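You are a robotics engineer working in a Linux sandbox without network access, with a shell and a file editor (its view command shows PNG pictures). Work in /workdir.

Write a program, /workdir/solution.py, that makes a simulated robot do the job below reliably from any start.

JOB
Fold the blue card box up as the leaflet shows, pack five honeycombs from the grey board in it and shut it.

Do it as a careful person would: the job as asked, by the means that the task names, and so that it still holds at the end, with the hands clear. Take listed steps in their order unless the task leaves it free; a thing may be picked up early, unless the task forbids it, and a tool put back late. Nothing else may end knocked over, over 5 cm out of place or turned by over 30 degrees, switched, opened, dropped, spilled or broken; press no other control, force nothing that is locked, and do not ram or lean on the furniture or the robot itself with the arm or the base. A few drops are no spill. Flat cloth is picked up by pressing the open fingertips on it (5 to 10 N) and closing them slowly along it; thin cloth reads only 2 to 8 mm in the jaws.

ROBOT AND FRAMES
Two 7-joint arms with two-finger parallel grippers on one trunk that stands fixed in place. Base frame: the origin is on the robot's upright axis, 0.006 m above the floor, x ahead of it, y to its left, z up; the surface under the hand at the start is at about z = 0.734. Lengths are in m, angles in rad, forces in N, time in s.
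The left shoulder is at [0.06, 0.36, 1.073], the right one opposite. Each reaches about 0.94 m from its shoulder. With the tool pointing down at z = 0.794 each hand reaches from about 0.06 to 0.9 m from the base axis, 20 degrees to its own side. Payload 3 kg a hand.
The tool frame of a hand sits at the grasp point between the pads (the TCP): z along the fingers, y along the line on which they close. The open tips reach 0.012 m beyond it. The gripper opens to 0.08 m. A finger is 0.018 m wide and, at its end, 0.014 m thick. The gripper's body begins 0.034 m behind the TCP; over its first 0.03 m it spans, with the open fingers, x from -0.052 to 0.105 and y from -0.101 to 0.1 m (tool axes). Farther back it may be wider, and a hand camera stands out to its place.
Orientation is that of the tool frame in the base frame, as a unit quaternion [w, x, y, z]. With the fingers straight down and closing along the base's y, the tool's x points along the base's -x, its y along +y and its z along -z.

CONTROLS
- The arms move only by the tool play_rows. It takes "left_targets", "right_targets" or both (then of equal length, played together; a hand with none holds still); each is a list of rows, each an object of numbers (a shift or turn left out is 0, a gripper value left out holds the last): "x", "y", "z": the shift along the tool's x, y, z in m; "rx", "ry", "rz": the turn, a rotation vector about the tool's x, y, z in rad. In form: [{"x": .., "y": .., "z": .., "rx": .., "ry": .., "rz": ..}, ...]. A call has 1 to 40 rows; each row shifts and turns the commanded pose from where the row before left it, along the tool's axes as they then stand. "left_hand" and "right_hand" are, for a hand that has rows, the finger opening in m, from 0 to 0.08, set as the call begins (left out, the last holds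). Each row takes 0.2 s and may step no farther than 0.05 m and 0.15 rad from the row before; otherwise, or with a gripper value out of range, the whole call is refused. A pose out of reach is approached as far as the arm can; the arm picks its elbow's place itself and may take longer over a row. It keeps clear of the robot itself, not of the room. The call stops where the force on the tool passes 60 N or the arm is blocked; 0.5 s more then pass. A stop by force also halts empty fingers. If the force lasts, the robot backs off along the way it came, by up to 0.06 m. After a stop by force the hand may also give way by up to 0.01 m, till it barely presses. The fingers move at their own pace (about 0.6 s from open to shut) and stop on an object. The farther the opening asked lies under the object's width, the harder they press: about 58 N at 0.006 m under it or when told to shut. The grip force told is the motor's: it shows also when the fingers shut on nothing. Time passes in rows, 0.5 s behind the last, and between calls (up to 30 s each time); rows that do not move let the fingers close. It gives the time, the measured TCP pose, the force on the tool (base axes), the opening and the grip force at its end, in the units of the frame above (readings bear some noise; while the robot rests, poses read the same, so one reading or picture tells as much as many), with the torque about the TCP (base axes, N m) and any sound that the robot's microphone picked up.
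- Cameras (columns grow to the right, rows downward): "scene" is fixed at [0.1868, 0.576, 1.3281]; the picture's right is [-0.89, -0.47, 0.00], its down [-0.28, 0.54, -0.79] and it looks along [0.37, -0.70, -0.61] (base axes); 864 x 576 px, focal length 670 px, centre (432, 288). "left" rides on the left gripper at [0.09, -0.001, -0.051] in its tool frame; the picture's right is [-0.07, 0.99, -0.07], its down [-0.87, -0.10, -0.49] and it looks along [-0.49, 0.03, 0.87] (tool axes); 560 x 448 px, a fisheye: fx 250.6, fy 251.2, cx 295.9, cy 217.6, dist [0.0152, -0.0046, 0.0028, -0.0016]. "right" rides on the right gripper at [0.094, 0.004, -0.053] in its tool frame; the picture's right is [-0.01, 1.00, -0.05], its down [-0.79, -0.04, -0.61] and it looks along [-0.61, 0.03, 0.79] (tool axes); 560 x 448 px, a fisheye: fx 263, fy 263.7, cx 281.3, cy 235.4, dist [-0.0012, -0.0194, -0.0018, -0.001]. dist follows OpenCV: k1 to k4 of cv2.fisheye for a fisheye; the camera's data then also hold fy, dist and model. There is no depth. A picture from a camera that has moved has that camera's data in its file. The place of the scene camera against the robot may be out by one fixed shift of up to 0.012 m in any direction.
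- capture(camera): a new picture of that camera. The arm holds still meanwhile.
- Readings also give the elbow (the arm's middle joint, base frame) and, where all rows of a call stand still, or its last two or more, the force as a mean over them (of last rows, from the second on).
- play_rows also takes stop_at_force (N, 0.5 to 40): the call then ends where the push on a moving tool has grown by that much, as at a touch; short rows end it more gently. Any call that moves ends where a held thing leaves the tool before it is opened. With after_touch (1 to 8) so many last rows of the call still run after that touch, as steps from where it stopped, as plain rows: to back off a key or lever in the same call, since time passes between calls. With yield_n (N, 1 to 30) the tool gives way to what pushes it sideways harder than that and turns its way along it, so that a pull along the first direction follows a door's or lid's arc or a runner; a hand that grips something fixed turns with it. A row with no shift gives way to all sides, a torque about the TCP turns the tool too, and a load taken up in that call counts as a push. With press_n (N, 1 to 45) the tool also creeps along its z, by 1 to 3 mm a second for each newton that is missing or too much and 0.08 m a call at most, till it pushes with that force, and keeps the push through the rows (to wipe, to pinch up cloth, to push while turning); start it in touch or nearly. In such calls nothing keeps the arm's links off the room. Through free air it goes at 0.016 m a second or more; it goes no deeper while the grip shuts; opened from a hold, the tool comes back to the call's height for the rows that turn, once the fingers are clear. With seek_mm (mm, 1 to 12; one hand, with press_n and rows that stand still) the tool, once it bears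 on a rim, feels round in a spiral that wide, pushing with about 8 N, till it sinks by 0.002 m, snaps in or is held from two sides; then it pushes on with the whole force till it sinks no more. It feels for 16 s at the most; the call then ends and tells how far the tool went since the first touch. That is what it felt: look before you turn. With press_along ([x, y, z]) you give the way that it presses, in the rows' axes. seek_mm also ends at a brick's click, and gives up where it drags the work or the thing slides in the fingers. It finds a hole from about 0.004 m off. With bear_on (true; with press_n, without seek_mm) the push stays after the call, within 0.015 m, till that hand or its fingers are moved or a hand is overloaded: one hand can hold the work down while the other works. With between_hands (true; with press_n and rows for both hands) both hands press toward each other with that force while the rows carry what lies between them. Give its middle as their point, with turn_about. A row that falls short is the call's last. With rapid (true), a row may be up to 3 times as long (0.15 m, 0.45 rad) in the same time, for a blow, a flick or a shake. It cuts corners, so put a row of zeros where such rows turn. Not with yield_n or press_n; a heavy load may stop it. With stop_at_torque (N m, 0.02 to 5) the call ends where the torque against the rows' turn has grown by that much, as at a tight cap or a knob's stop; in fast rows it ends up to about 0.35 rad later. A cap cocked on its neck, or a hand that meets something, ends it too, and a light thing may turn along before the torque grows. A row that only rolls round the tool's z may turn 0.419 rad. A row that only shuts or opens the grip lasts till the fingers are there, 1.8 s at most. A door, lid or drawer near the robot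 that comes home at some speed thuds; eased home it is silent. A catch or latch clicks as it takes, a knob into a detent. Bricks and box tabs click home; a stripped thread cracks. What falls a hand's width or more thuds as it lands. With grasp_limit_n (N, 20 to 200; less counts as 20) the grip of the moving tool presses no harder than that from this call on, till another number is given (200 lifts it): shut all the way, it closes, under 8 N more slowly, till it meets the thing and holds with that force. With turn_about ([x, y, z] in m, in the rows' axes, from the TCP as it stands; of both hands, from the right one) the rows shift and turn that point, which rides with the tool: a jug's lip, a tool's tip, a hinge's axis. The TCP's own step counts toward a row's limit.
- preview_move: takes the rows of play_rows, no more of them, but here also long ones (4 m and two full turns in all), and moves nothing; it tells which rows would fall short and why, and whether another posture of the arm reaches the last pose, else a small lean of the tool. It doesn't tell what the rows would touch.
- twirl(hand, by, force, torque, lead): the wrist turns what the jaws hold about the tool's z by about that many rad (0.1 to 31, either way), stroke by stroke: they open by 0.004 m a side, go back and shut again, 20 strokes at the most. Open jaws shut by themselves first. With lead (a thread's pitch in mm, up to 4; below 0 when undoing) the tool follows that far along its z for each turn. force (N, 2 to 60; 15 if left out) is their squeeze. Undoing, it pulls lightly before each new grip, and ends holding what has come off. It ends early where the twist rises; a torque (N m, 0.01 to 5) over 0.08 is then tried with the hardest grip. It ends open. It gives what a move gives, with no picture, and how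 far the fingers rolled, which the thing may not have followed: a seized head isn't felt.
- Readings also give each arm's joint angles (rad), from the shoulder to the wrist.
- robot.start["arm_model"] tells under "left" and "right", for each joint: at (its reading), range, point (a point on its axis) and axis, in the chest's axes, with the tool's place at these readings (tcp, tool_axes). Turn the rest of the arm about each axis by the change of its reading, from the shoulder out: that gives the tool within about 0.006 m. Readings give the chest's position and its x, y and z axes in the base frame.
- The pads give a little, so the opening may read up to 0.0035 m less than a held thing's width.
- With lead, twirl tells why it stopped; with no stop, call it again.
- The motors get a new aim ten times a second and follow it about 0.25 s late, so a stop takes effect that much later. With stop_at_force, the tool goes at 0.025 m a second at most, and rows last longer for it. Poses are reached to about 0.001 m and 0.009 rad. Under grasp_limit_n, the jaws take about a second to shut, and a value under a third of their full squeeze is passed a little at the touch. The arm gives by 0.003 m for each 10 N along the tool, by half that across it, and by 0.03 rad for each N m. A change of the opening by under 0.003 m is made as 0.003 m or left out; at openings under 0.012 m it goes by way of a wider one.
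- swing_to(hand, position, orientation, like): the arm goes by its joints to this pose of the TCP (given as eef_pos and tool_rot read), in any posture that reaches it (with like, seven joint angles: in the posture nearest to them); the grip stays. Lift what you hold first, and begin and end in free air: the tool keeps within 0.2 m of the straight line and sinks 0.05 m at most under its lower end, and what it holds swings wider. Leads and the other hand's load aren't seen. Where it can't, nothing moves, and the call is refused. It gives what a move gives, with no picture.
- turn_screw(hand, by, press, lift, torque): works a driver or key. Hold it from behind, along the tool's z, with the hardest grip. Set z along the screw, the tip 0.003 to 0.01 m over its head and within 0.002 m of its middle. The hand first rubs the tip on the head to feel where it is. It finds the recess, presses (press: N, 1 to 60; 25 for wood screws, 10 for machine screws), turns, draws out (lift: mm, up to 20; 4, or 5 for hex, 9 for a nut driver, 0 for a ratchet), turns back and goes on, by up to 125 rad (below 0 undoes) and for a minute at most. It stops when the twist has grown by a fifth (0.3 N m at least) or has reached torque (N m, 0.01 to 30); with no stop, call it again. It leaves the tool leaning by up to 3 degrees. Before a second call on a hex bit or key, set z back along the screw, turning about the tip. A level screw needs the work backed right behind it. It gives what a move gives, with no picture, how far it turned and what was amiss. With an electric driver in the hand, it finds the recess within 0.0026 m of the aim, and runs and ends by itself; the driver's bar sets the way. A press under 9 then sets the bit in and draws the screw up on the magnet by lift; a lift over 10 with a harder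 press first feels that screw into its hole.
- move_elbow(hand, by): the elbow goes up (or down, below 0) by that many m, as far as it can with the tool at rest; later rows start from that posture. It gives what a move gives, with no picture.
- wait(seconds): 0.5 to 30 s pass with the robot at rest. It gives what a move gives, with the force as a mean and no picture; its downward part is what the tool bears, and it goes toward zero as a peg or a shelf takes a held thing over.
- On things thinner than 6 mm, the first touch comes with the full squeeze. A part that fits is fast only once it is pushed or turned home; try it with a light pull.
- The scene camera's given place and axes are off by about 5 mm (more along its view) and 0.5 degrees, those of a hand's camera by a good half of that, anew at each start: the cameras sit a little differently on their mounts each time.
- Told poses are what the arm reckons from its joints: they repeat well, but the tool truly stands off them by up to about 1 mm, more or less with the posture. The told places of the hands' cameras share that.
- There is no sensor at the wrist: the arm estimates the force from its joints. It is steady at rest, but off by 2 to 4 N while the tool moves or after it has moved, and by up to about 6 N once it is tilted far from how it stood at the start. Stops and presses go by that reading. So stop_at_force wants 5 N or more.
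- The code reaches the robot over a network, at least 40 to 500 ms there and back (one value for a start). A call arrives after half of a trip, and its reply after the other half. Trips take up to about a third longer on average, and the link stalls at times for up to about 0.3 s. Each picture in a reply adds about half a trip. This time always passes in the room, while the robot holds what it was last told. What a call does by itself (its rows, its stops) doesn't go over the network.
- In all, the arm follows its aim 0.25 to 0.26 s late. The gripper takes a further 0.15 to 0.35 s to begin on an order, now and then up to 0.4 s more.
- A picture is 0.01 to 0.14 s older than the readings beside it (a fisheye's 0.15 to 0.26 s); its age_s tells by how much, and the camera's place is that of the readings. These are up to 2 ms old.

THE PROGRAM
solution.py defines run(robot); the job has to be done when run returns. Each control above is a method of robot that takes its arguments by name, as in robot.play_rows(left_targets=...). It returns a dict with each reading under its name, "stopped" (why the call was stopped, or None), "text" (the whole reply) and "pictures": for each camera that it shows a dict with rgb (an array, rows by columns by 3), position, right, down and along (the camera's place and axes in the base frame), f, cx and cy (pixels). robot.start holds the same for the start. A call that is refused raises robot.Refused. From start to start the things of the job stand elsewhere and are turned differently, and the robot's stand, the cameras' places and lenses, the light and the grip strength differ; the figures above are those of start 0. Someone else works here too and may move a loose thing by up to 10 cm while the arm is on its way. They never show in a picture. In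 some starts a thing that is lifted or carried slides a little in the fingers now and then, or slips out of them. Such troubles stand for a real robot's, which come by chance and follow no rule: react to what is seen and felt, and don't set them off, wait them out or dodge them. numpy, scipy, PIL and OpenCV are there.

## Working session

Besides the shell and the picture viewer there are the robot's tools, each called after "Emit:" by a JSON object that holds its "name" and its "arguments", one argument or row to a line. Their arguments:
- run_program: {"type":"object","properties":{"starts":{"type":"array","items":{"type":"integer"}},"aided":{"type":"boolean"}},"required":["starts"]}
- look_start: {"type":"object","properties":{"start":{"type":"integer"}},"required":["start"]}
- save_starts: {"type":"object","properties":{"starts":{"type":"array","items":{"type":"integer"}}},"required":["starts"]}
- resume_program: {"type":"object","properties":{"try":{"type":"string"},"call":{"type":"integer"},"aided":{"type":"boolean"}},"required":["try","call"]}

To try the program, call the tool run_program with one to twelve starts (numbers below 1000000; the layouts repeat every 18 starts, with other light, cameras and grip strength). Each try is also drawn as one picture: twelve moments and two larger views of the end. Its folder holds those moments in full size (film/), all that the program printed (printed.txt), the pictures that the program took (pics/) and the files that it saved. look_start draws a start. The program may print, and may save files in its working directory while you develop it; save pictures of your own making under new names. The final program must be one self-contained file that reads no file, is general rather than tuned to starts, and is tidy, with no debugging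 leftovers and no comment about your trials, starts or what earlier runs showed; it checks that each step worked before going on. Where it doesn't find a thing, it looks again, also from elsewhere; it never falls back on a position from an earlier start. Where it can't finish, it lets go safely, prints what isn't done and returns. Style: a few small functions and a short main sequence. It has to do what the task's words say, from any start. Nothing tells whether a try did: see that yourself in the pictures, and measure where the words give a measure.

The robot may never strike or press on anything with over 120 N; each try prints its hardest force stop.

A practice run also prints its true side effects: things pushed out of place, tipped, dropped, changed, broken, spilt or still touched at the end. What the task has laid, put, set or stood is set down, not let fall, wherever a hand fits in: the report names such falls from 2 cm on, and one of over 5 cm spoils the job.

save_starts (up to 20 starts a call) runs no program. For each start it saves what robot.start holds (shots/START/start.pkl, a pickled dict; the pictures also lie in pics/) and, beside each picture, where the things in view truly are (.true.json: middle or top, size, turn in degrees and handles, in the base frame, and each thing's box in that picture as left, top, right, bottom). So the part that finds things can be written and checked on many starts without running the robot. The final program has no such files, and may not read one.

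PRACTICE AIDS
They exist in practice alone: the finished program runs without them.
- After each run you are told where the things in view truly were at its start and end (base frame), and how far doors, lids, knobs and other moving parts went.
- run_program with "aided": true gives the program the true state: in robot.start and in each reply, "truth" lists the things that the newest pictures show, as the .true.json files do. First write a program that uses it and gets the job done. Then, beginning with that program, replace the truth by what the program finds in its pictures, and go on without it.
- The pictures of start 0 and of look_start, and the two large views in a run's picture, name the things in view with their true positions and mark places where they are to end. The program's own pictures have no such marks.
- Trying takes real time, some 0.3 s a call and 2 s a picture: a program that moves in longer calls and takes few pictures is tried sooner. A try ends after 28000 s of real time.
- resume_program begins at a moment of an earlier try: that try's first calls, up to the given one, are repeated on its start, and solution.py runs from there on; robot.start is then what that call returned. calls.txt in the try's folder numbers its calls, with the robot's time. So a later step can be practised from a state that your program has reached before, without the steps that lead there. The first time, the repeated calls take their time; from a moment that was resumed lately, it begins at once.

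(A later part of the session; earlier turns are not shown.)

```bash
cd /workdir && cat src/d_fold.py src/e_pack.py src/f_main.py
```

```text
# ---------------------------------------------------------------- folding

def feel_edge(bot, hand, edge, out, width=0):
    """Set a fingertip on the table against the card's edge; return the offset from its pose."""
    outside = pose(9 * out) @ edge
    bot.move(hand, [pose(90 * Z) @ outside, pose(45 * Z) @ outside], width=width)
    bot.ease(hand, pose(8 * Z) @ outside, limit=8)
    offset = bot.touch(hand) * Z
    if offset[2] > 2.2:
        raise Stuck("the finger came down on the card, not beside it")
    bot.move(hand, [pose(offset) @ outside, pose(offset - 5 * out) @ edge], 3)
    beyond = (bot.tip(hand, 0 * Z) - edge[:3, 3]) @ out
    return offset + out * beyond * (beyond > -4)


def crease(bot, hand, name, root, angle, cameras, seconds=7):
    """Lift a panel by its edge and bend it to an angle; it springs back by about 40 %."""
    away, outline = PANELS[name][2:]
    out, root, first = heading(away), np.r_[root, 0.0], int(bot.folds.get(name, 0))
    depth = max((outline - root[:2]) @ out[:2])
    flank = np.array([0, 14 * np.sign(heading(cameras[0] + 90) @ out), 12])
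    pusher = flank if cameras[0] == cameras[1] else np.array(HEEL)

    def arc(a, bite=4.5):
        share, radius = np.interp(a, [65, 105], [0, 1]), depth - np.interp(a, [50, 85], [bite, 9])
        return tool(root + radius * heading(a) @ [out, Z, Z], np.interp(share, [0, 1], cameras),
                    np.interp(a, [10, 50], [0, 14]), away, flank + share * (pusher - flank))

    if first < 20:
        first, root = 0, root + feel_edge(bot, hand, arc(0, 0), out)
    else:
        bot.move(hand, [pose(20 * out + z * Z) @ arc(first) for z in (70, 35)], width=0)
        bot.ease(hand, pose(20 * out) @ arc(first), limit=8)
    bot.ease(hand, [arc(a) for a in range(angle, first - 1, -5)][::-1])
    bot.wait(seconds)
    bot.move(hand, [arc(a) for a in range(angle, 59, -15)] + [pose(15 * out + 50 * Z) @ arc(60)], 12)


def fold_side(bot, hand):
    s = SIGN[hand]
    crease(bot, hand, f"{hand} side", (81.5 * s, -45 * s), 150, (180 + 90 * s, 270 + 90 * s))


def fold_ears(bot, hand):
    """Sweep the two ears at this hand's end of the box in with the pads of the open fingers."""
    end = -SIGN[hand]
    for s in -end, end:
        def push(u, v, z=11):
            return tool([s * (u - 38), end * v, z], 90 * end, 10, point=HEEL)

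        bot.move(hand, [push(122, 105, 95), push(122, 105, 60)], width=76)
        bot.ease(hand, push(122, 105), limit=8)
        sweep = [push(*[84, 73.3] + 46 * heading(90 + a)[:2]) for a in range(-30, 91, 10)]
        bot.ease(hand, sweep + [push(38, 45)] * 15, limit=25)
        bot.move(hand, [push(38, 100), push(38, 105, 70)], 15)


def fold_back_ears(bot):
    """These must end clear of the back wall's crease, so each is also squeezed toward its side."""
    fold_ears(bot, LEFT)
    for s in 1, -1:
        def astride(u, v, z=10):
            return tool([s * u, v, z], 90, 10, point=HEEL)

        bot.move(LEFT, [astride(78, 105, 70), astride(78, 105, 30)], width=42)
        bot.ease(LEFT, [astride(78, 105), astride(78, 42)], limit=20)
        bot.move(LEFT, [astride(74, 42)] * 35, 1, width=20)
        bot.play({LEFT: astride(74, 95)}, 8, 25)
        bot.move(LEFT, [astride(74, 95), astride(74, 100, 70)], 15)


def fold_front(bot):
    """Raise the front wall, crease its top onto the ears, and tuck the inner wall in behind them."""
    flank, pad = (0, -30.5, 12), (0, -16.5, 12)

    def hand(v, z, lean, point, tilt=10):
        return pose([24, v, z] + offset, turn([0, 1, 0], tilt) @ tool(Z, 0, lean, 270)[:3, :3], point)

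    def lift(a, bite=0):
        v, z, _ = heading(a) * (np.interp(a, [0, 15, 65, 92], [91.5, 92, 91, 84]) - bite)
        share = np.interp(a, [5, 50], [0, 1])
        return hand(-76.5 - v, z, 20 * share, flank, 10 * share)

    def roll(a):
        v, z, _ = heading(a) * np.interp(a, [0, 90], [43, 36])
        return hand(v - 73, z + 48, 20, flank)

    def astride(*widths):
        for width in widths:
            bot.move(RIGHT, [hand(-78, min(43, 60 - width / 2), 30, (0, width / 2, 12))] * 2, 5, width)

    offset = 0 * Z
    if "inner" in bot.folds:  # creased already, but sprung open
        bot.move(RIGHT, [hand(-125, z, 30, (0, 30, 12)) for z in (90, 60)], width=60)
        bot.ease(RIGHT, [hand(v, 30, 30, (0, 30, 12)) for v in (-125, -79)])
        astride(50, 41, 33)
    else:
        offset = feel_edge(bot, RIGHT, lift(0, -3.3), heading(270), 33)
        bot.move(RIGHT, [lift(0), lift(10), lift(5), lift(3, -9), lift(0, -9), lift(0)], 3)
        bot.ease(RIGHT, [lift(a) for a in range(5, 91, 5)] + [roll(a) for a in range(75, 29, -15)])
        astride(33, 26, 20, 14)
        bot.relax(RIGHT, bot.press(RIGHT, 35, 7))
        if bot.tip(RIGHT)[2] < 12:
            raise Stuck("the front wall slipped off the finger")
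        bot.folds.update(top=88, inner=92)
        astride(14, 23, 33)
    tuck = (-54, 58, 25), (-50, 42, 20), (-49, 31, 10), (-48.5, 23, 0), (-48.5, 14, 0)
    bot.ease(RIGHT, [hand(*mark, pad) for mark in tuck] + [hand(-49.5, 4, 0, pad, 0)], 2, limit=30)
    latch(bot, offset)


def latch(bot, offset):
    """Pinch the inner wall's foot over the slots, draw it down into them, and feel if it stays."""
    def pad(v, z):
        return tool([24, v, z] + offset, 0, point=(0, -10.5, 12))

    for width, v, z, rows in (27, -66, 5, 2), (20, -70, 6, 2), (0, -73.5, 8, 30):
        bot.move(RIGHT, [tool([24, v, z] + offset, 0)] * rows, width=width)
    for push in 0, 2, 4:
        for v, z, step in (-77 - push, 15, 1.5), (-77 - push, 4 - push, 0.6), (-63, 7, 2):
            bot.play({RIGHT: pad(v, z)}, step, 21)
        if bot.heard.count("click") > 1:
            break
    bot.move(RIGHT, [pad(-62, 12), pad(-62, 65)], 10)
    bot.move(RIGHT, [tool([24, -66, 65] + offset, 0)] * 4, width=0)
    bot.touch(RIGHT, 30, 25)


def fold_wing(bot, side):
    crease(bot, LEFT, f"{side} wing", (77.2 * SIGN[side], 236), 155, (90, 90))


def tilt_flap(bot):
    """Lift the flap just so far that the lid can be taken by it."""
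    crease(bot, LEFT, "flap", (0, 264.5), 65, (180, 180), 2)


def fold_flap(bot):
    crease(bot, LEFT, "flap", (0, 264.5), 155, (180, 90))


def fold_back(bot, lean, last):
    """Draw the lid up by its flap, which bends the back wall's crease only; let go at angle last."""
    def arc(a, radius=189.5):
        v, z, _ = radius * heading(a)
        return tool([50, 76.5 + v, 1.5 + z], 180, lean + 0.3 * a, 270, (0, 0, 19 - lean / 3))

    over = pose([0, -0.8 * lean, 0]) @ arc(0, 188)
    bot.move(LEFT, [pose(90 * Z) @ over, pose(45 * Z) @ over], width=50 + lean)
    bot.ease(LEFT, over, limit=8)
    bot.move(LEFT, arc(0, 188), 4)
    bot.move(LEFT, [arc(0, 188)] * 5, width=0)
    if not 1 < bot.width(LEFT) < 6:
        raise Stuck("the flap isn't between the fingers")
    bot.move(LEFT, [arc(a) for a in range(2, 87, 4)], 8)
    bot.wait(6 if last else 0.5)
    bot.move(LEFT, [arc(a) for a in range(last, 86, 6)][::-1], 20)
    bot.move(LEFT, [arc(last)] * 4, width=50 + lean)
    bot.move(LEFT, [pose([0, 15 - last / 2, 45]) @ arc(last), tool([0, 200, 230], 180)], 15)


# ---------------------------------------------------------------- packing and shutting

SLOTS = np.array([(0, 6, 0), (-29, 42, 0), (29, 42, 0), (-29, -30, 0), (29, -30, 0)], float)


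def peer(bot, spot, height):
    """The honeycombs that the right hand's camera sees from straight above a spot."""
    posts = [tool(spot + height * Z, camera, -15, point=EYE) for camera in range(340, 180, -30)]
    bot.play({RIGHT: max(posts, key=lambda post: min(slack(RIGHT, bot.frame @ post), 25))}, 40)
    bot.settle(RIGHT)
    return [comb for comb in honeycombs(bot.see(RIGHT)[0], bot.frame, spot)
            if bot.table.least(bot.table.rim, carry(bot.frame, comb[0])) > 0]


def find_loose(bot):
    """Honeycombs outside the tray, sought over the board first and then farther round it."""
    board = carry(bot.local(np.eye(4)), bot.table.board)[0] * [1, 1, 0]
    for spot in board, board / 2, *(board + 110 * heading(a) for a in range(0, 360, 90)):
        loose = [comb for comb in peer(bot, spot + 36 * Z, 200) if max(abs(comb[0])) > 85]
        if loose:
            return loose
    raise Stuck("no honeycomb is in view")


def best_grasp(bot, comb, others):
    """The room beside the fingers, the camera's heading and the lean for the best pair of flats."""
    middle, flat, width = comb
    walls = edges(bot.folds)[0]
    things = [(point, 12) for point in walls[walls[:, 2] > 20]]
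    things += [(other, size * 0.55) for other, _, size in others if np.linalg.norm(other - middle) > 15]

    def worth(camera, lean):
        room = min(max(abs((point - middle) @ heading(camera + 90)) - width / 2 - 14,
                       abs((point - middle) @ heading(camera)) - 9) - size for point, size in things)
        reach = slack(RIGHT, bot.frame @ tool(middle + 40 * Z, camera, lean))
        return min(room, 15) + min(reach, 0) / 3 - abs(lean) / 10 - abs(camera - 250) / 100

    cameras = 150 + (flat - 60) % 60 + np.array([0, 60, 120])
    return max((worth(*choice), *choice) for choice in product(cameras, (0, -9, -18)))


def move_comb(bot, comb, others, slot):
    """Take a honeycomb by two flats and set it down in a slot, or back if that isn't free."""
    middle, _, width = comb
    room, camera, lean = best_grasp(bot, comb, others)
    bot.move(RIGHT, [tool(middle + z * Z, camera, lean) for z in (90, 58)], width=width + np.clip(room, 8, 14))
    foot = bot.touch(RIGHT)
    if foot > 27:
        raise Stuck("the fingers came down on something")
    grip = tool(middle + (foot + 5) * Z, camera, lean)
    bot.move(RIGHT, grip, 5)
    bot.move(RIGHT, [grip] * 7, width=0, grasp_limit_n=25)
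    for spot, facing, floor in (slot, 270, 3), (middle, camera, foot):
        bot.move(RIGHT, [bot.shifted(RIGHT, (62 - bot.tip(RIGHT)[2]) * Z),
                         tool(spot + 62 * Z, facing, lean)], 20)
        if bot.width(RIGHT) < 12:
            raise Stuck("no honeycomb is between the fingers")
        if bot.touch(RIGHT) < floor + 14:
            break
    bot.move(RIGHT, [bot.shifted(RIGHT, 0.5 * Z)] * 4, width=bot.width(RIGHT) + 7)
    bot.move(RIGHT, bot.shifted(RIGHT, 60 * Z), 15)


def pack(bot):
    """Look at the tray and fill one more of its slots. Returns whether all five lay well already."""
    bot.release()
    bot.look()
    inside = [comb for comb in peer(bot, 21 * Z, 170) if max(abs(comb[0])) <= 85]
    if sum(max(abs(comb[0] - SLOTS[0])) < 48 for comb in inside) >= 5:
        return True
    astray = [comb for comb in inside if abs(SLOTS - comb[0]).max(1).min() >= 12]
    loose = astray or find_loose(bot)
    spot = max(loose, key=lambda comb: best_grasp(bot, comb, loose + inside))[0]
    taken = [middle for middle, _, _ in inside if middle is not spot]
    slot = max(SLOTS, key=lambda slot: min([38] + [np.linalg.norm(middle - slot) for middle in taken]))
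    near = peer(bot, spot + 36 * Z, 140) or loose
    comb = min(near, key=lambda comb: np.linalg.norm(comb[0] - spot))
    move_comb(bot, comb, near + loose + inside, slot)


def shut(bot):
    """The left palm rolls the lid over; a right finger backs the box, then tucks the flap in."""
    def back(v, z, lean=30):
        return tool([45, v, z], 180, lean, 90, (0, -14, 12))

    def front(v, z, lean=15):
        return tool([100, v, z], 270, lean, point=HEEL)

    creased = bot.folds.get("lid", 0) > 20
    roll = [(150, 30), (85, 30)] if creased else [(170, 80), (110, 85), (85, 70)]
    bot.move(LEFT, [back(340, 200, 5), back(340, 50, 12)], width=0)
    bot.ease(LEFT, back(340, 8, 12), limit=8)
    bot.move(RIGHT, [front(-92, 110), front(-92, 60, 26)], width=80, grasp_limit_n=200)
    bot.ease(RIGHT, [front(-92, 36, 26), front(-79, 36, 26)], limit=10)
    bot.ease(LEFT, [back(305, 8, 12), back(250, 30, 25), *(back(*mark) for mark in roll), back(79, 40),
                    back(79, 39, 21), back(79, 37, 12), back(79, 31, 0)], limit=15)
    bot.move(RIGHT, [front(-105, 36, 26), front(-100, 90)], 15)
    bot.ease(RIGHT, [front(-78, 90), front(-70, 82), front(-60, 78)], limit=15)
    if bot.play({LEFT: [back(79, 31, -6), back(79, 31, -12)],
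                 RIGHT: [front(-62.5, 63), front(-66, 55)]}, 3, stop_at_force=15):
        raise Stuck("the flap doesn't go in behind the front wall")
    bot.move(RIGHT, [front(-100, 60), front(-160, 100)], 15)
    bot.ease(LEFT, back(84, 31, -20), 2, limit=15)
    bot.touch(LEFT, 25)
    bot.wait(12)
    bot.move(LEFT, back(86, 40, -18), 3)
    bot.move(LEFT, [back(90, 48, -10), back(150, 120, 0)], 15)


# ---------------------------------------------------------------- the job

# Stations: where the arms work best, and the points of the box frame that their work needs.
FOR_TRAY = {"ideal": (540, 130, 0, -40), "yaws": range(-50, -29, 5),
            "fingers": [(-160, 45), (160, -45), (0, -190), (0, -225), (-82, -77), (125, -135)],
            "palms": [(-240, 45), (190, 125)],
            "wrists": [(LEFT, -185, 45), (LEFT, 70, 160), (RIGHT, 185, -45), (RIGHT, -70, -160),
                       (RIGHT, 35, -245)]}
FOR_LID = {"ideal": (535, 80, 0, -10), "yaws": range(-20, 6, 5),
           "fingers": [(-148, 236), (148, 236), (0, 330), (-82, -77)],
           "palms": [(-235, 236), (235, 236), (0, 450)],
           "wrists": [(LEFT, -165, 236), (LEFT, 165, 236), (LEFT, 0, 400), (RIGHT, -18, 88)]}

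# Holds: which hand pins the card, how, with how many N and how wide open.
LEFT_ON_FLOOR = LEFT, tool([-34, 46, 3], 135, 11), 33, 34
RIGHT_ON_FLOOR = RIGHT, tool([34, -46, 3], 315, 11), 33, 34
LEFT_AT_BACK = LEFT, tool([-20, 50, 3], 115, 11), 33, 34
RIGHT_AT_FRONT = RIGHT, tool([20, -50, 3], 295, 11), 33, 34
ON_LID = RIGHT, tool([0, 153, 3], 270, 18, 255), 42, 26
IN_TRAY = RIGHT, tool([-38, -42, 3], 270, 4), 30, 20

# Folds: station, hold, the move with its arguments, and the angles that it leaves.
FOLDS = [
    (FOR_TRAY, LEFT_ON_FLOOR, (fold_side, RIGHT), {"right side": 85}),
    (FOR_TRAY, RIGHT_ON_FLOOR, (fold_side, LEFT), {"left side": 85}),
    (FOR_TRAY, RIGHT_AT_FRONT, (fold_back_ears,), {"left back ear": 90, "right back ear": 90}),
    (FOR_TRAY, LEFT_AT_BACK, (fold_ears, RIGHT), {"left front ear": 76, "right front ear": 76}),
    (FOR_TRAY, LEFT_ON_FLOOR, (fold_front,), {"front": 90}),
    (FOR_LID, ON_LID, (tilt_flap,), {"flap": 35}),
    (FOR_LID, IN_TRAY, (fold_back, -22, 0), {"back": 9, "flap": 30}),
    (FOR_LID, ON_LID, (fold_wing, LEFT), {"left wing": 90}),
    (FOR_LID, ON_LID, (fold_wing, RIGHT), {"right wing": 90}),
    (FOR_LID, ON_LID, (fold_flap,), {"flap": 92}),
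    (FOR_LID, IN_TRAY, (fold_back, 0, 52), {"back": 38, "flap": 54})]
SHUT = FOR_LID, None, (shut,), {"back": 88, "lid": 92, "flap": 88, "left wing": 90, "right wing": 90}


def gauge(bot, angles):
    """Read creases' angles from the pictures; where they can't be seen, the given ones count."""
    def fit(folds):
        return (sum(view.covers(bot.frame, {**bot.folds, **folds}) for view in views)
                - 8 * sum(abs(folds[name] - angle) for name, angle in angles.items()))

    views = bot.overview()
    best = max(({name: angle * share for name, angle in angles.items()} for share in (1, 0.5)), key=fit)
    for name, angle in [*angles.items()] * 2:
        best = max(({**best, name: a} for a in range(angle % 3, max(angle, 60) + 1, 3)), key=fit)
    bot.folds.update(best)
    return all(best[name] > angle - 25 for name, angle in angles.items())


def fold(bot, station, hold, action, angles):
    """Make one fold and tell whether it took."""
    secure(bot, station, hold)
    try:
        action[0](bot, *action[1:])
    except Stuck:
        bot.let_go()
        gauge(bot, angles)
        raise
    return gauge(bot, angles)


def persist(bot, tries, step, *args):
    """Repeat a step till it tells that it has worked, letting go after each mishap."""
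    for _ in range(tries):
        try:
            if step(bot, *args):
                return
        except Stuck as trouble:
            print("Mishap:", trouble)
            with suppress(Stuck):
                bot.let_go()
    raise Stuck(f"no success in {tries} tries")


def run(robot):
    bot = Bot(robot)
    steps = [("find the box", 1, survey), ("lay it ready", 3, calibrate),
             *(("fold the " + " and ".join(step[3]), 4, fold, *step) for step in FOLDS),
             ("pack the honeycombs", 15, pack), ("shut the box", 4, fold, *SHUT)]
    try:
        while steps:
            persist(bot, *steps[0][1:])
            del steps[0]
        print("The box is folded, packed and shut.")
    except (Stuck, robot.Refused) as trouble:
        print(f"Not done ({trouble}):", "; ".join(step[0] for step in steps))
        with suppress(Stuck, robot.Refused):
            bot.let_go()
```

```bash
cd /workdir && cat harness.py; cat sm.py; cat pv.py; cat ff.py; cat ed.py; cat t21.py
```

```text
# ---- dev harness
import sys,pickle,glob,time,traceback
sys.path.insert(0,'/workdir');import kin
from lib import SH
np.set_printoptions(precision=1,suppress=True,linewidth=200)
OUT=[];TRACE=[];PICS=[]
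def say(*a): OUT.append(' '.join(map(str,a)));open('dev.txt','w').write('\n'.join(OUT)+'\n')
class Spy:
    def __init__(s,robot):
        s.r=robot;s.start=robot.start;s.Refused=robot.Refused;s.n=0;s.T={};s.bot=None;s.low=(999,);s.last=robot.start;s.note(robot.start)
        s.arms={h:kin.Arm(pickle.load(open('/workdir/shots/11/start.pkl','rb')),h) for h in HANDS}
    def note(s,r):
        s.fresh={}
        for t in r.get('truth') or []:
            if t['name'].startswith('blue'):s.T[t['name'][14:]]=s.fresh[t['name'][14:]]=t
    def angles(s,T=None): return {SH[k]:round(t['now']) for k,t in (s.T if T is None else T).items() if 'now' in t}
    def err(s):
        if '' not in s.T:return ''
        t=s.T[''];return s.bot.local(pose(np.array(t['centre'])*1000-1.5*Z))[:3,3],round(float((t['yaw']-s.bot.place[3]+180)%360-180),1)
    def __getattr__(s,name):
        def call(**k):
            r=getattr(s.r,name)(**k);s.n+=1;s.note(r)
            st=[f'{f.name}:{f.lineno}' for f in traceback.extract_stack() if f.name not in('call','play','move','ease','run','fold','persist','<lambda>','wrap','<listcomp>') and 'solution' in f.filename]
            if name=='capture':
                p=dict(r['pictures'][k['camera']]);p['rgb']=cv2.imencode('.png',p['rgb'])[1];PICS.append((s.n,k['camera'],p,s.bot.place.copy(),dict(s.bot.folds),dict(s.bot.mounts),dict(s.T),[t for t in r.get('truth') or [] if t['name']=='honeycomb']));return r
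            s.last=r;c=kin.clearance(s.arms,{h:r[h+'_joint angles'] for h in HANDS});s.low=min(s.low,(*c,s.n))
            ex={k:v for k,v in r.items() if not any(w in k for w in('eef','tool_rot','ft_force','torque','width','gripper_force','joint','elbow','chest','text','truth','pictures','stopped','mean force','still press','so far')) and k!='t'}
            if r['stopped'] and 'as much as was asked' not in r['stopped']:ex['stopped']=r['stopped'][:130]
            if ex:say('  !',s.n,st[-1],str(ex)[:260])
            s.bot.told=r;R=s.bot.frame[:3,:3]
            TRACE.append(dict(n=s.n,t=r['t'],st=st,A=s.angles(s.fresh),err=s.err(),stop=bool(r['stopped']),hands=[h for h in HANDS if h+'_targets' in k],tip={h:s.bot.tip(h) for h in HANDS},F={h:R.T@r[h+'_ft_force'] for h in HANDS},W={h:r[h+'_width']*1000 for h in HANDS},dev={h:R.T@(s.bot.measured(h)-s.bot.aims[h])[:3,3] for h in HANDS},q={h:r[h+'_joint angles'] for h in HANDS},c=c,combs=[(s.bot.local(pose(np.array(t['centre'])*1000))[:3,3],t['yaw']-s.bot.place[3],t['tilt']) for t in r.get('truth') or [] if t['name']=='honeycomb']))
            return r
        return call
def logged(name,fmt):
    f=globals()[name]
    def wrap(*a,**k):
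        try:r=f(*a,**k)
        except Stuck as e:say('  X',name,a[0].robot.n,str(e)[:60],[f'{f.name}:{f.lineno}' for f in traceback.extract_tb(e.__traceback__) if f.name not in('wrap','fold','move','ease','play')]);raise
        m=fmt(r,*a)
        if m:say('  ',name,m)
        return r
    globals()[name]=wrap
for n in 'slide','drag':logged(n,lambda r,b,g:f'{b.robot.n} to {b.place.round()} err {b.robot.err()[0]} {b.robot.err()[1]}')
logged('gauge',lambda r,b,g:'' if max(abs(b.folds[k]-g[k]) for k in g)<10 else f'{r} {b.robot.n} {[b.folds[k] for k in g]}')
logged('secure',lambda r,b,*a:'' if np.abs(b.robot.err()[0][:2]).max()<2.2 else f'{b.robot.n} {b.robot.err()[0]} {b.robot.err()[1]}')
for n in 'fold','pack','calibrate':logged(n,lambda *a:'')
_un=Bot.unmoved
def unmoved(b,t):
    r=_un(b,t)
    if not r:say('  MOVED?',b.robot.n,*b.robot.err())
    return r
Bot.unmoved=unmoved
def print(*a):pass
STAGES=[('survey',survey),('slide',lambda b:0),('calib',lambda b:persist(b,3,calibrate))]+[(list(s[3])[0],lambda b,s=s:persist(b,4,fold,*s)) for s in FOLDS]+[('pack',lambda b:persist(b,15,pack)),('shut',lambda b:persist(b,4,fold,*SHUT))]
def run(robot):
    spy=Spy(robot);bot=spy.bot=Bot(spy)
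    if FIRST:
        S=[pickle.load(open(f,'rb')) for f in glob.glob(f'/workdir/runs/{RUN}*/state{FIRST}.pkl')];s=min(S,key=lambda s:min(abs(s['t']-robot.start['t']),5)*4+np.linalg.norm(s['p']-bot.aims[LEFT]))
        bot.place,bot.folds,bot.holds,spy.T,spy.n=s['place'],s['folds'],s['holds'],s['T'],s['n'];bot.mounts.update(s['mounts']);bot.tints=s.get('tints',bot.tints);bot.pin=next((h[1] for h in FOLDS if s.get('pin') and np.allclose(h[1][1],s['pin'][1])),None);bot.table=Table.__new__(Table);bot.table.__dict__=s['table']
    try:
        for i,(name,f) in list(enumerate(STAGES))[FIRST:LAST+1]:
            old=spy.angles();spy.low=(999,)
            try:f(bot)
            finally:say(i,name,'call',spy.n,'t',round(spy.last['t']),'err',*spy.err(),' '.join(f'{k}={v}' for k,v in spy.angles().items() if abs(v-old.get(k,0))>1),'clr',*spy.low)
            pickle.dump(dict(t=spy.last['t'],p=bot.aims[LEFT],n=spy.n,place=bot.place,folds=bot.folds,holds=bot.holds,mounts=bot.mounts,tints=bot.tints,pin=bot.pin,T=spy.T,table=bot.table.__dict__),open(f'state{i+1}.pkl','wb'))
    except Exception as e:
        say('FAILED',repr(e)[:75],[f'{f.name}:{f.lineno}' for f in traceback.extract_tb(e.__traceback__)][1:]);print(OUT[-1][:30]);bot.see('scene',*HANDS)
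    finally:pickle.dump(TRACE,open('trace.pkl','wb'));pickle.dump(PICS,open('pics.pkl','wb'))
import sys,glob,re
for d in sorted(glob.glob(f'runs/{sys.argv[1]}_*')):
    st=int(d.split('start')[1]);print('==',st,'layout',st%18);low=(999,'');ang={};worst=0
    for l in open(d+'/dev.txt'):
        l=l.rstrip()
        if l[0].isdigit():
            m=re.search(r'clr (-?\d+)(.*)',l);low=min(low,(int(m[1]),m[2]+' st'+l.split()[0]));ang.update(re.findall(r'(\w+)=(-?\d+)',l));last=l.split('err')[0]
        elif 'held thing' in l and 'latch' in l or "'click, click'" in l and 'latch' in l: pass
        elif l.startswith('   slide') or l.startswith('   drag'):
            e=re.search(r'err \[(.*)\]',l)[1].split()
            if max(abs(float(x)) for x in e)>6:print(l)
        elif l.startswith('   secure'):
            e=re.search(r'\[(.*)\]',l)[1].split()
            if max(abs(float(x)) for x in e[:2])>3.5:print(l)
        else:print(re.sub(r"stopped in row \d+ |\{'stopped': '|; the comm.*|\(the readings.*",'',l)[:170])
    print('  ',last,'clr',*low,' '.join(f'{k}={v}' for k,v in ang.items() if not 85<=int(v)<=95))
import pickle,cv2,glob,sys,numpy as np
from dv import grid,save,load
import prog as P
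np.set_printoptions(precision=1,suppress=True,linewidth=220)
def pics(run,st):
    L=pickle.load(open(glob.glob(f'runs/{run}*start{st}/pics.pkl')[0],'rb'))
    for x in L:x[2]['rgb']=cv2.imdecode(x[2]['rgb'],1)
    return L
def trace(run,st):return pickle.load(open(glob.glob(f'runs/{run}*start{st}/trace.pkl')[0],'rb'))
def layers(rgb,t=None):
    c,_,w=P.colours(rgb,t or []);return np.dstack([w*255,np.maximum(-c,0)*150+w*160+np.maximum(c,0)*120,np.maximum(c,0)*255]).astype(np.uint8)
def rs(im,w=320,h=240):return cv2.resize(im,(w,h),interpolation=cv2.INTER_AREA)
def show(run,st,a=0,b=9999):
    old={};le=0
    for r in trace(run,st):
        if a<=r['n']<=b:
            print(r['n'],round(r['t']),r['st'][-1],'S'*r['stop'],*[f"{h[0]} {r['tip'][h]} F{r['F'][h].round().astype(int)} w{r['W'][h]:.0f}" for h in r['hands']],' '.join(f'{k}={v}' for k,v in r['A'].items() if abs(v-old.get(k,0))>1),*(('e',*r['err']) if r['err'] and np.linalg.norm(r['err'][0]-le)>1.5 else ''));le=r['err'][0] if r['err'] and np.linalg.norm(r['err'][0]-le)>1.5 else le
            old.update({k:v for k,v in r['A'].items() if abs(v-old.get(k,0))>1})
if __name__=='__main__':show(sys.argv[1],*map(int,sys.argv[2:]))
import sys,pv
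for a in sys.argv[1:]:
    run,st=a.split(':');T=pv.trace(run,int(st));print('==',a)
    for r in T:
        if any(s.startswith('fold_front') for s in r['st']) and not any('feel_edge' in s for s in r['st']):
            A=r['A'];print(r['n'],r['st'][-1][-9:],'S' if r['stop'] else ' ',r['tip']['right'][1:],r['F']['right'][1:].round().astype(int),int(r['W']['right']),*[f'{k}={A.get(k)}' for k in('FW','WT','IW','LFE','RFE','LS','RS')])
import glob
def sub(a,b):
    fs=[f for f in sorted(glob.glob('/workdir/src/*.py')) if a in open(f).read()]
    assert len(fs)==1 and open(fs[0]).read().count(a)==1,(a[:60],fs)
    s=open(fs[0]).read();open(fs[0],'w').write(s.replace(a,b))
def func(name,new):
    "replace a top-level def/class or a method"
    import re
    for f in sorted(glob.glob('/workdir/src/*.py')):
        s=open(f).read();m=re.search(r'^( *)(def|class) '+name+r'\b.*\n(?:(?:\1 +.*)?\n)*',s,re.M)
        if m:
            old=m.group(0).rstrip('\n');t=s.replace(old,new.strip('\n'));open(f,'w').write(re.sub(r'\n{4,}','\n\n\n',t));return
    raise KeyError(name)
from t20 import *
from t17 import true_place,load,truth,grid,save
import time
L=[];import sys;OFF=int(sys.argv[1])
for i in range(18):
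    t0=time.time();b=Mock();b.place=true_place(truth(i));M={c:np.zeros(6) for c in ('scene',*HANDS)}
    V=[View(c,p,M) for j in (i,i+18) for c,p in load(j)['pictures'].items()];T=b.table=Table(V,b.place[2])
    im=np.dstack([(T.room==0)*200,(T.rim>0)*120,T.rim*0]).astype(np.uint8);im=cv2.resize(im,None,fx=2,fy=2,interpolation=0)
    def dots(P,c,r=0):
        for p in P.reshape(-1,3):cv2.circle(im,tuple(int(x) for x in ((p[:2]-T.CORNER)/2.5)[::-1]),r,c,-1)
    dots(T.board,(255,255,0),6);o=[]
    for st,steps,col in (FOR_TRAY,FOLDS[:5],(255,255,255)),(FOR_LID,FOLDS[5:],(255,255,0)):
        g=best_place(b,st);m=np.min(list(margins(steps,[(g[0],g[1],g[3])]).values()),0)[0];o.append(f'{g[[0,1,3]].astype(int)} m{m.astype(int)}')
        dots(carry(b.frame,edges(b.folds,3)[0]),(0,0,255)) if not b.folds else 0
        for k in range(6):
            if np.linalg.norm((b.place-g)*[1,1,0,4])<12:break
            r=best_route(b,g);mm=np.zeros(3)
            if not b.folds:
                try:gr,r=best_notches(b,r)
                except Stuck:o.append('STUCK');break
                mm=ana.margin(r,'left',[gr[LEFT][0]],gr[RIGHT][0]).min(0)
            c=carry(r,edges(b.folds,10)[0])
            o.append(f'({len(r)} room {T.least(T.room,c).min():.0f} rim {T.least(T.rim,c).min():.0f} {mm.astype(int) if mm.any() else ""})');b.moved(r[-1])
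        dots(carry(b.frame,edges(b.folds,3)[0]),col)
        for s in steps:b.folds.update(s[3])
    print(i,*o,round(time.time()-t0));im=im[::-1,::-1][40:380,30:530].copy();cv2.putText(im,str(i),(3,25),0,1,(255,0,255),2);L.append(cv2.resize(im,(320,218),interpolation=cv2.INTER_AREA))
save('a',grid(L,5))
```

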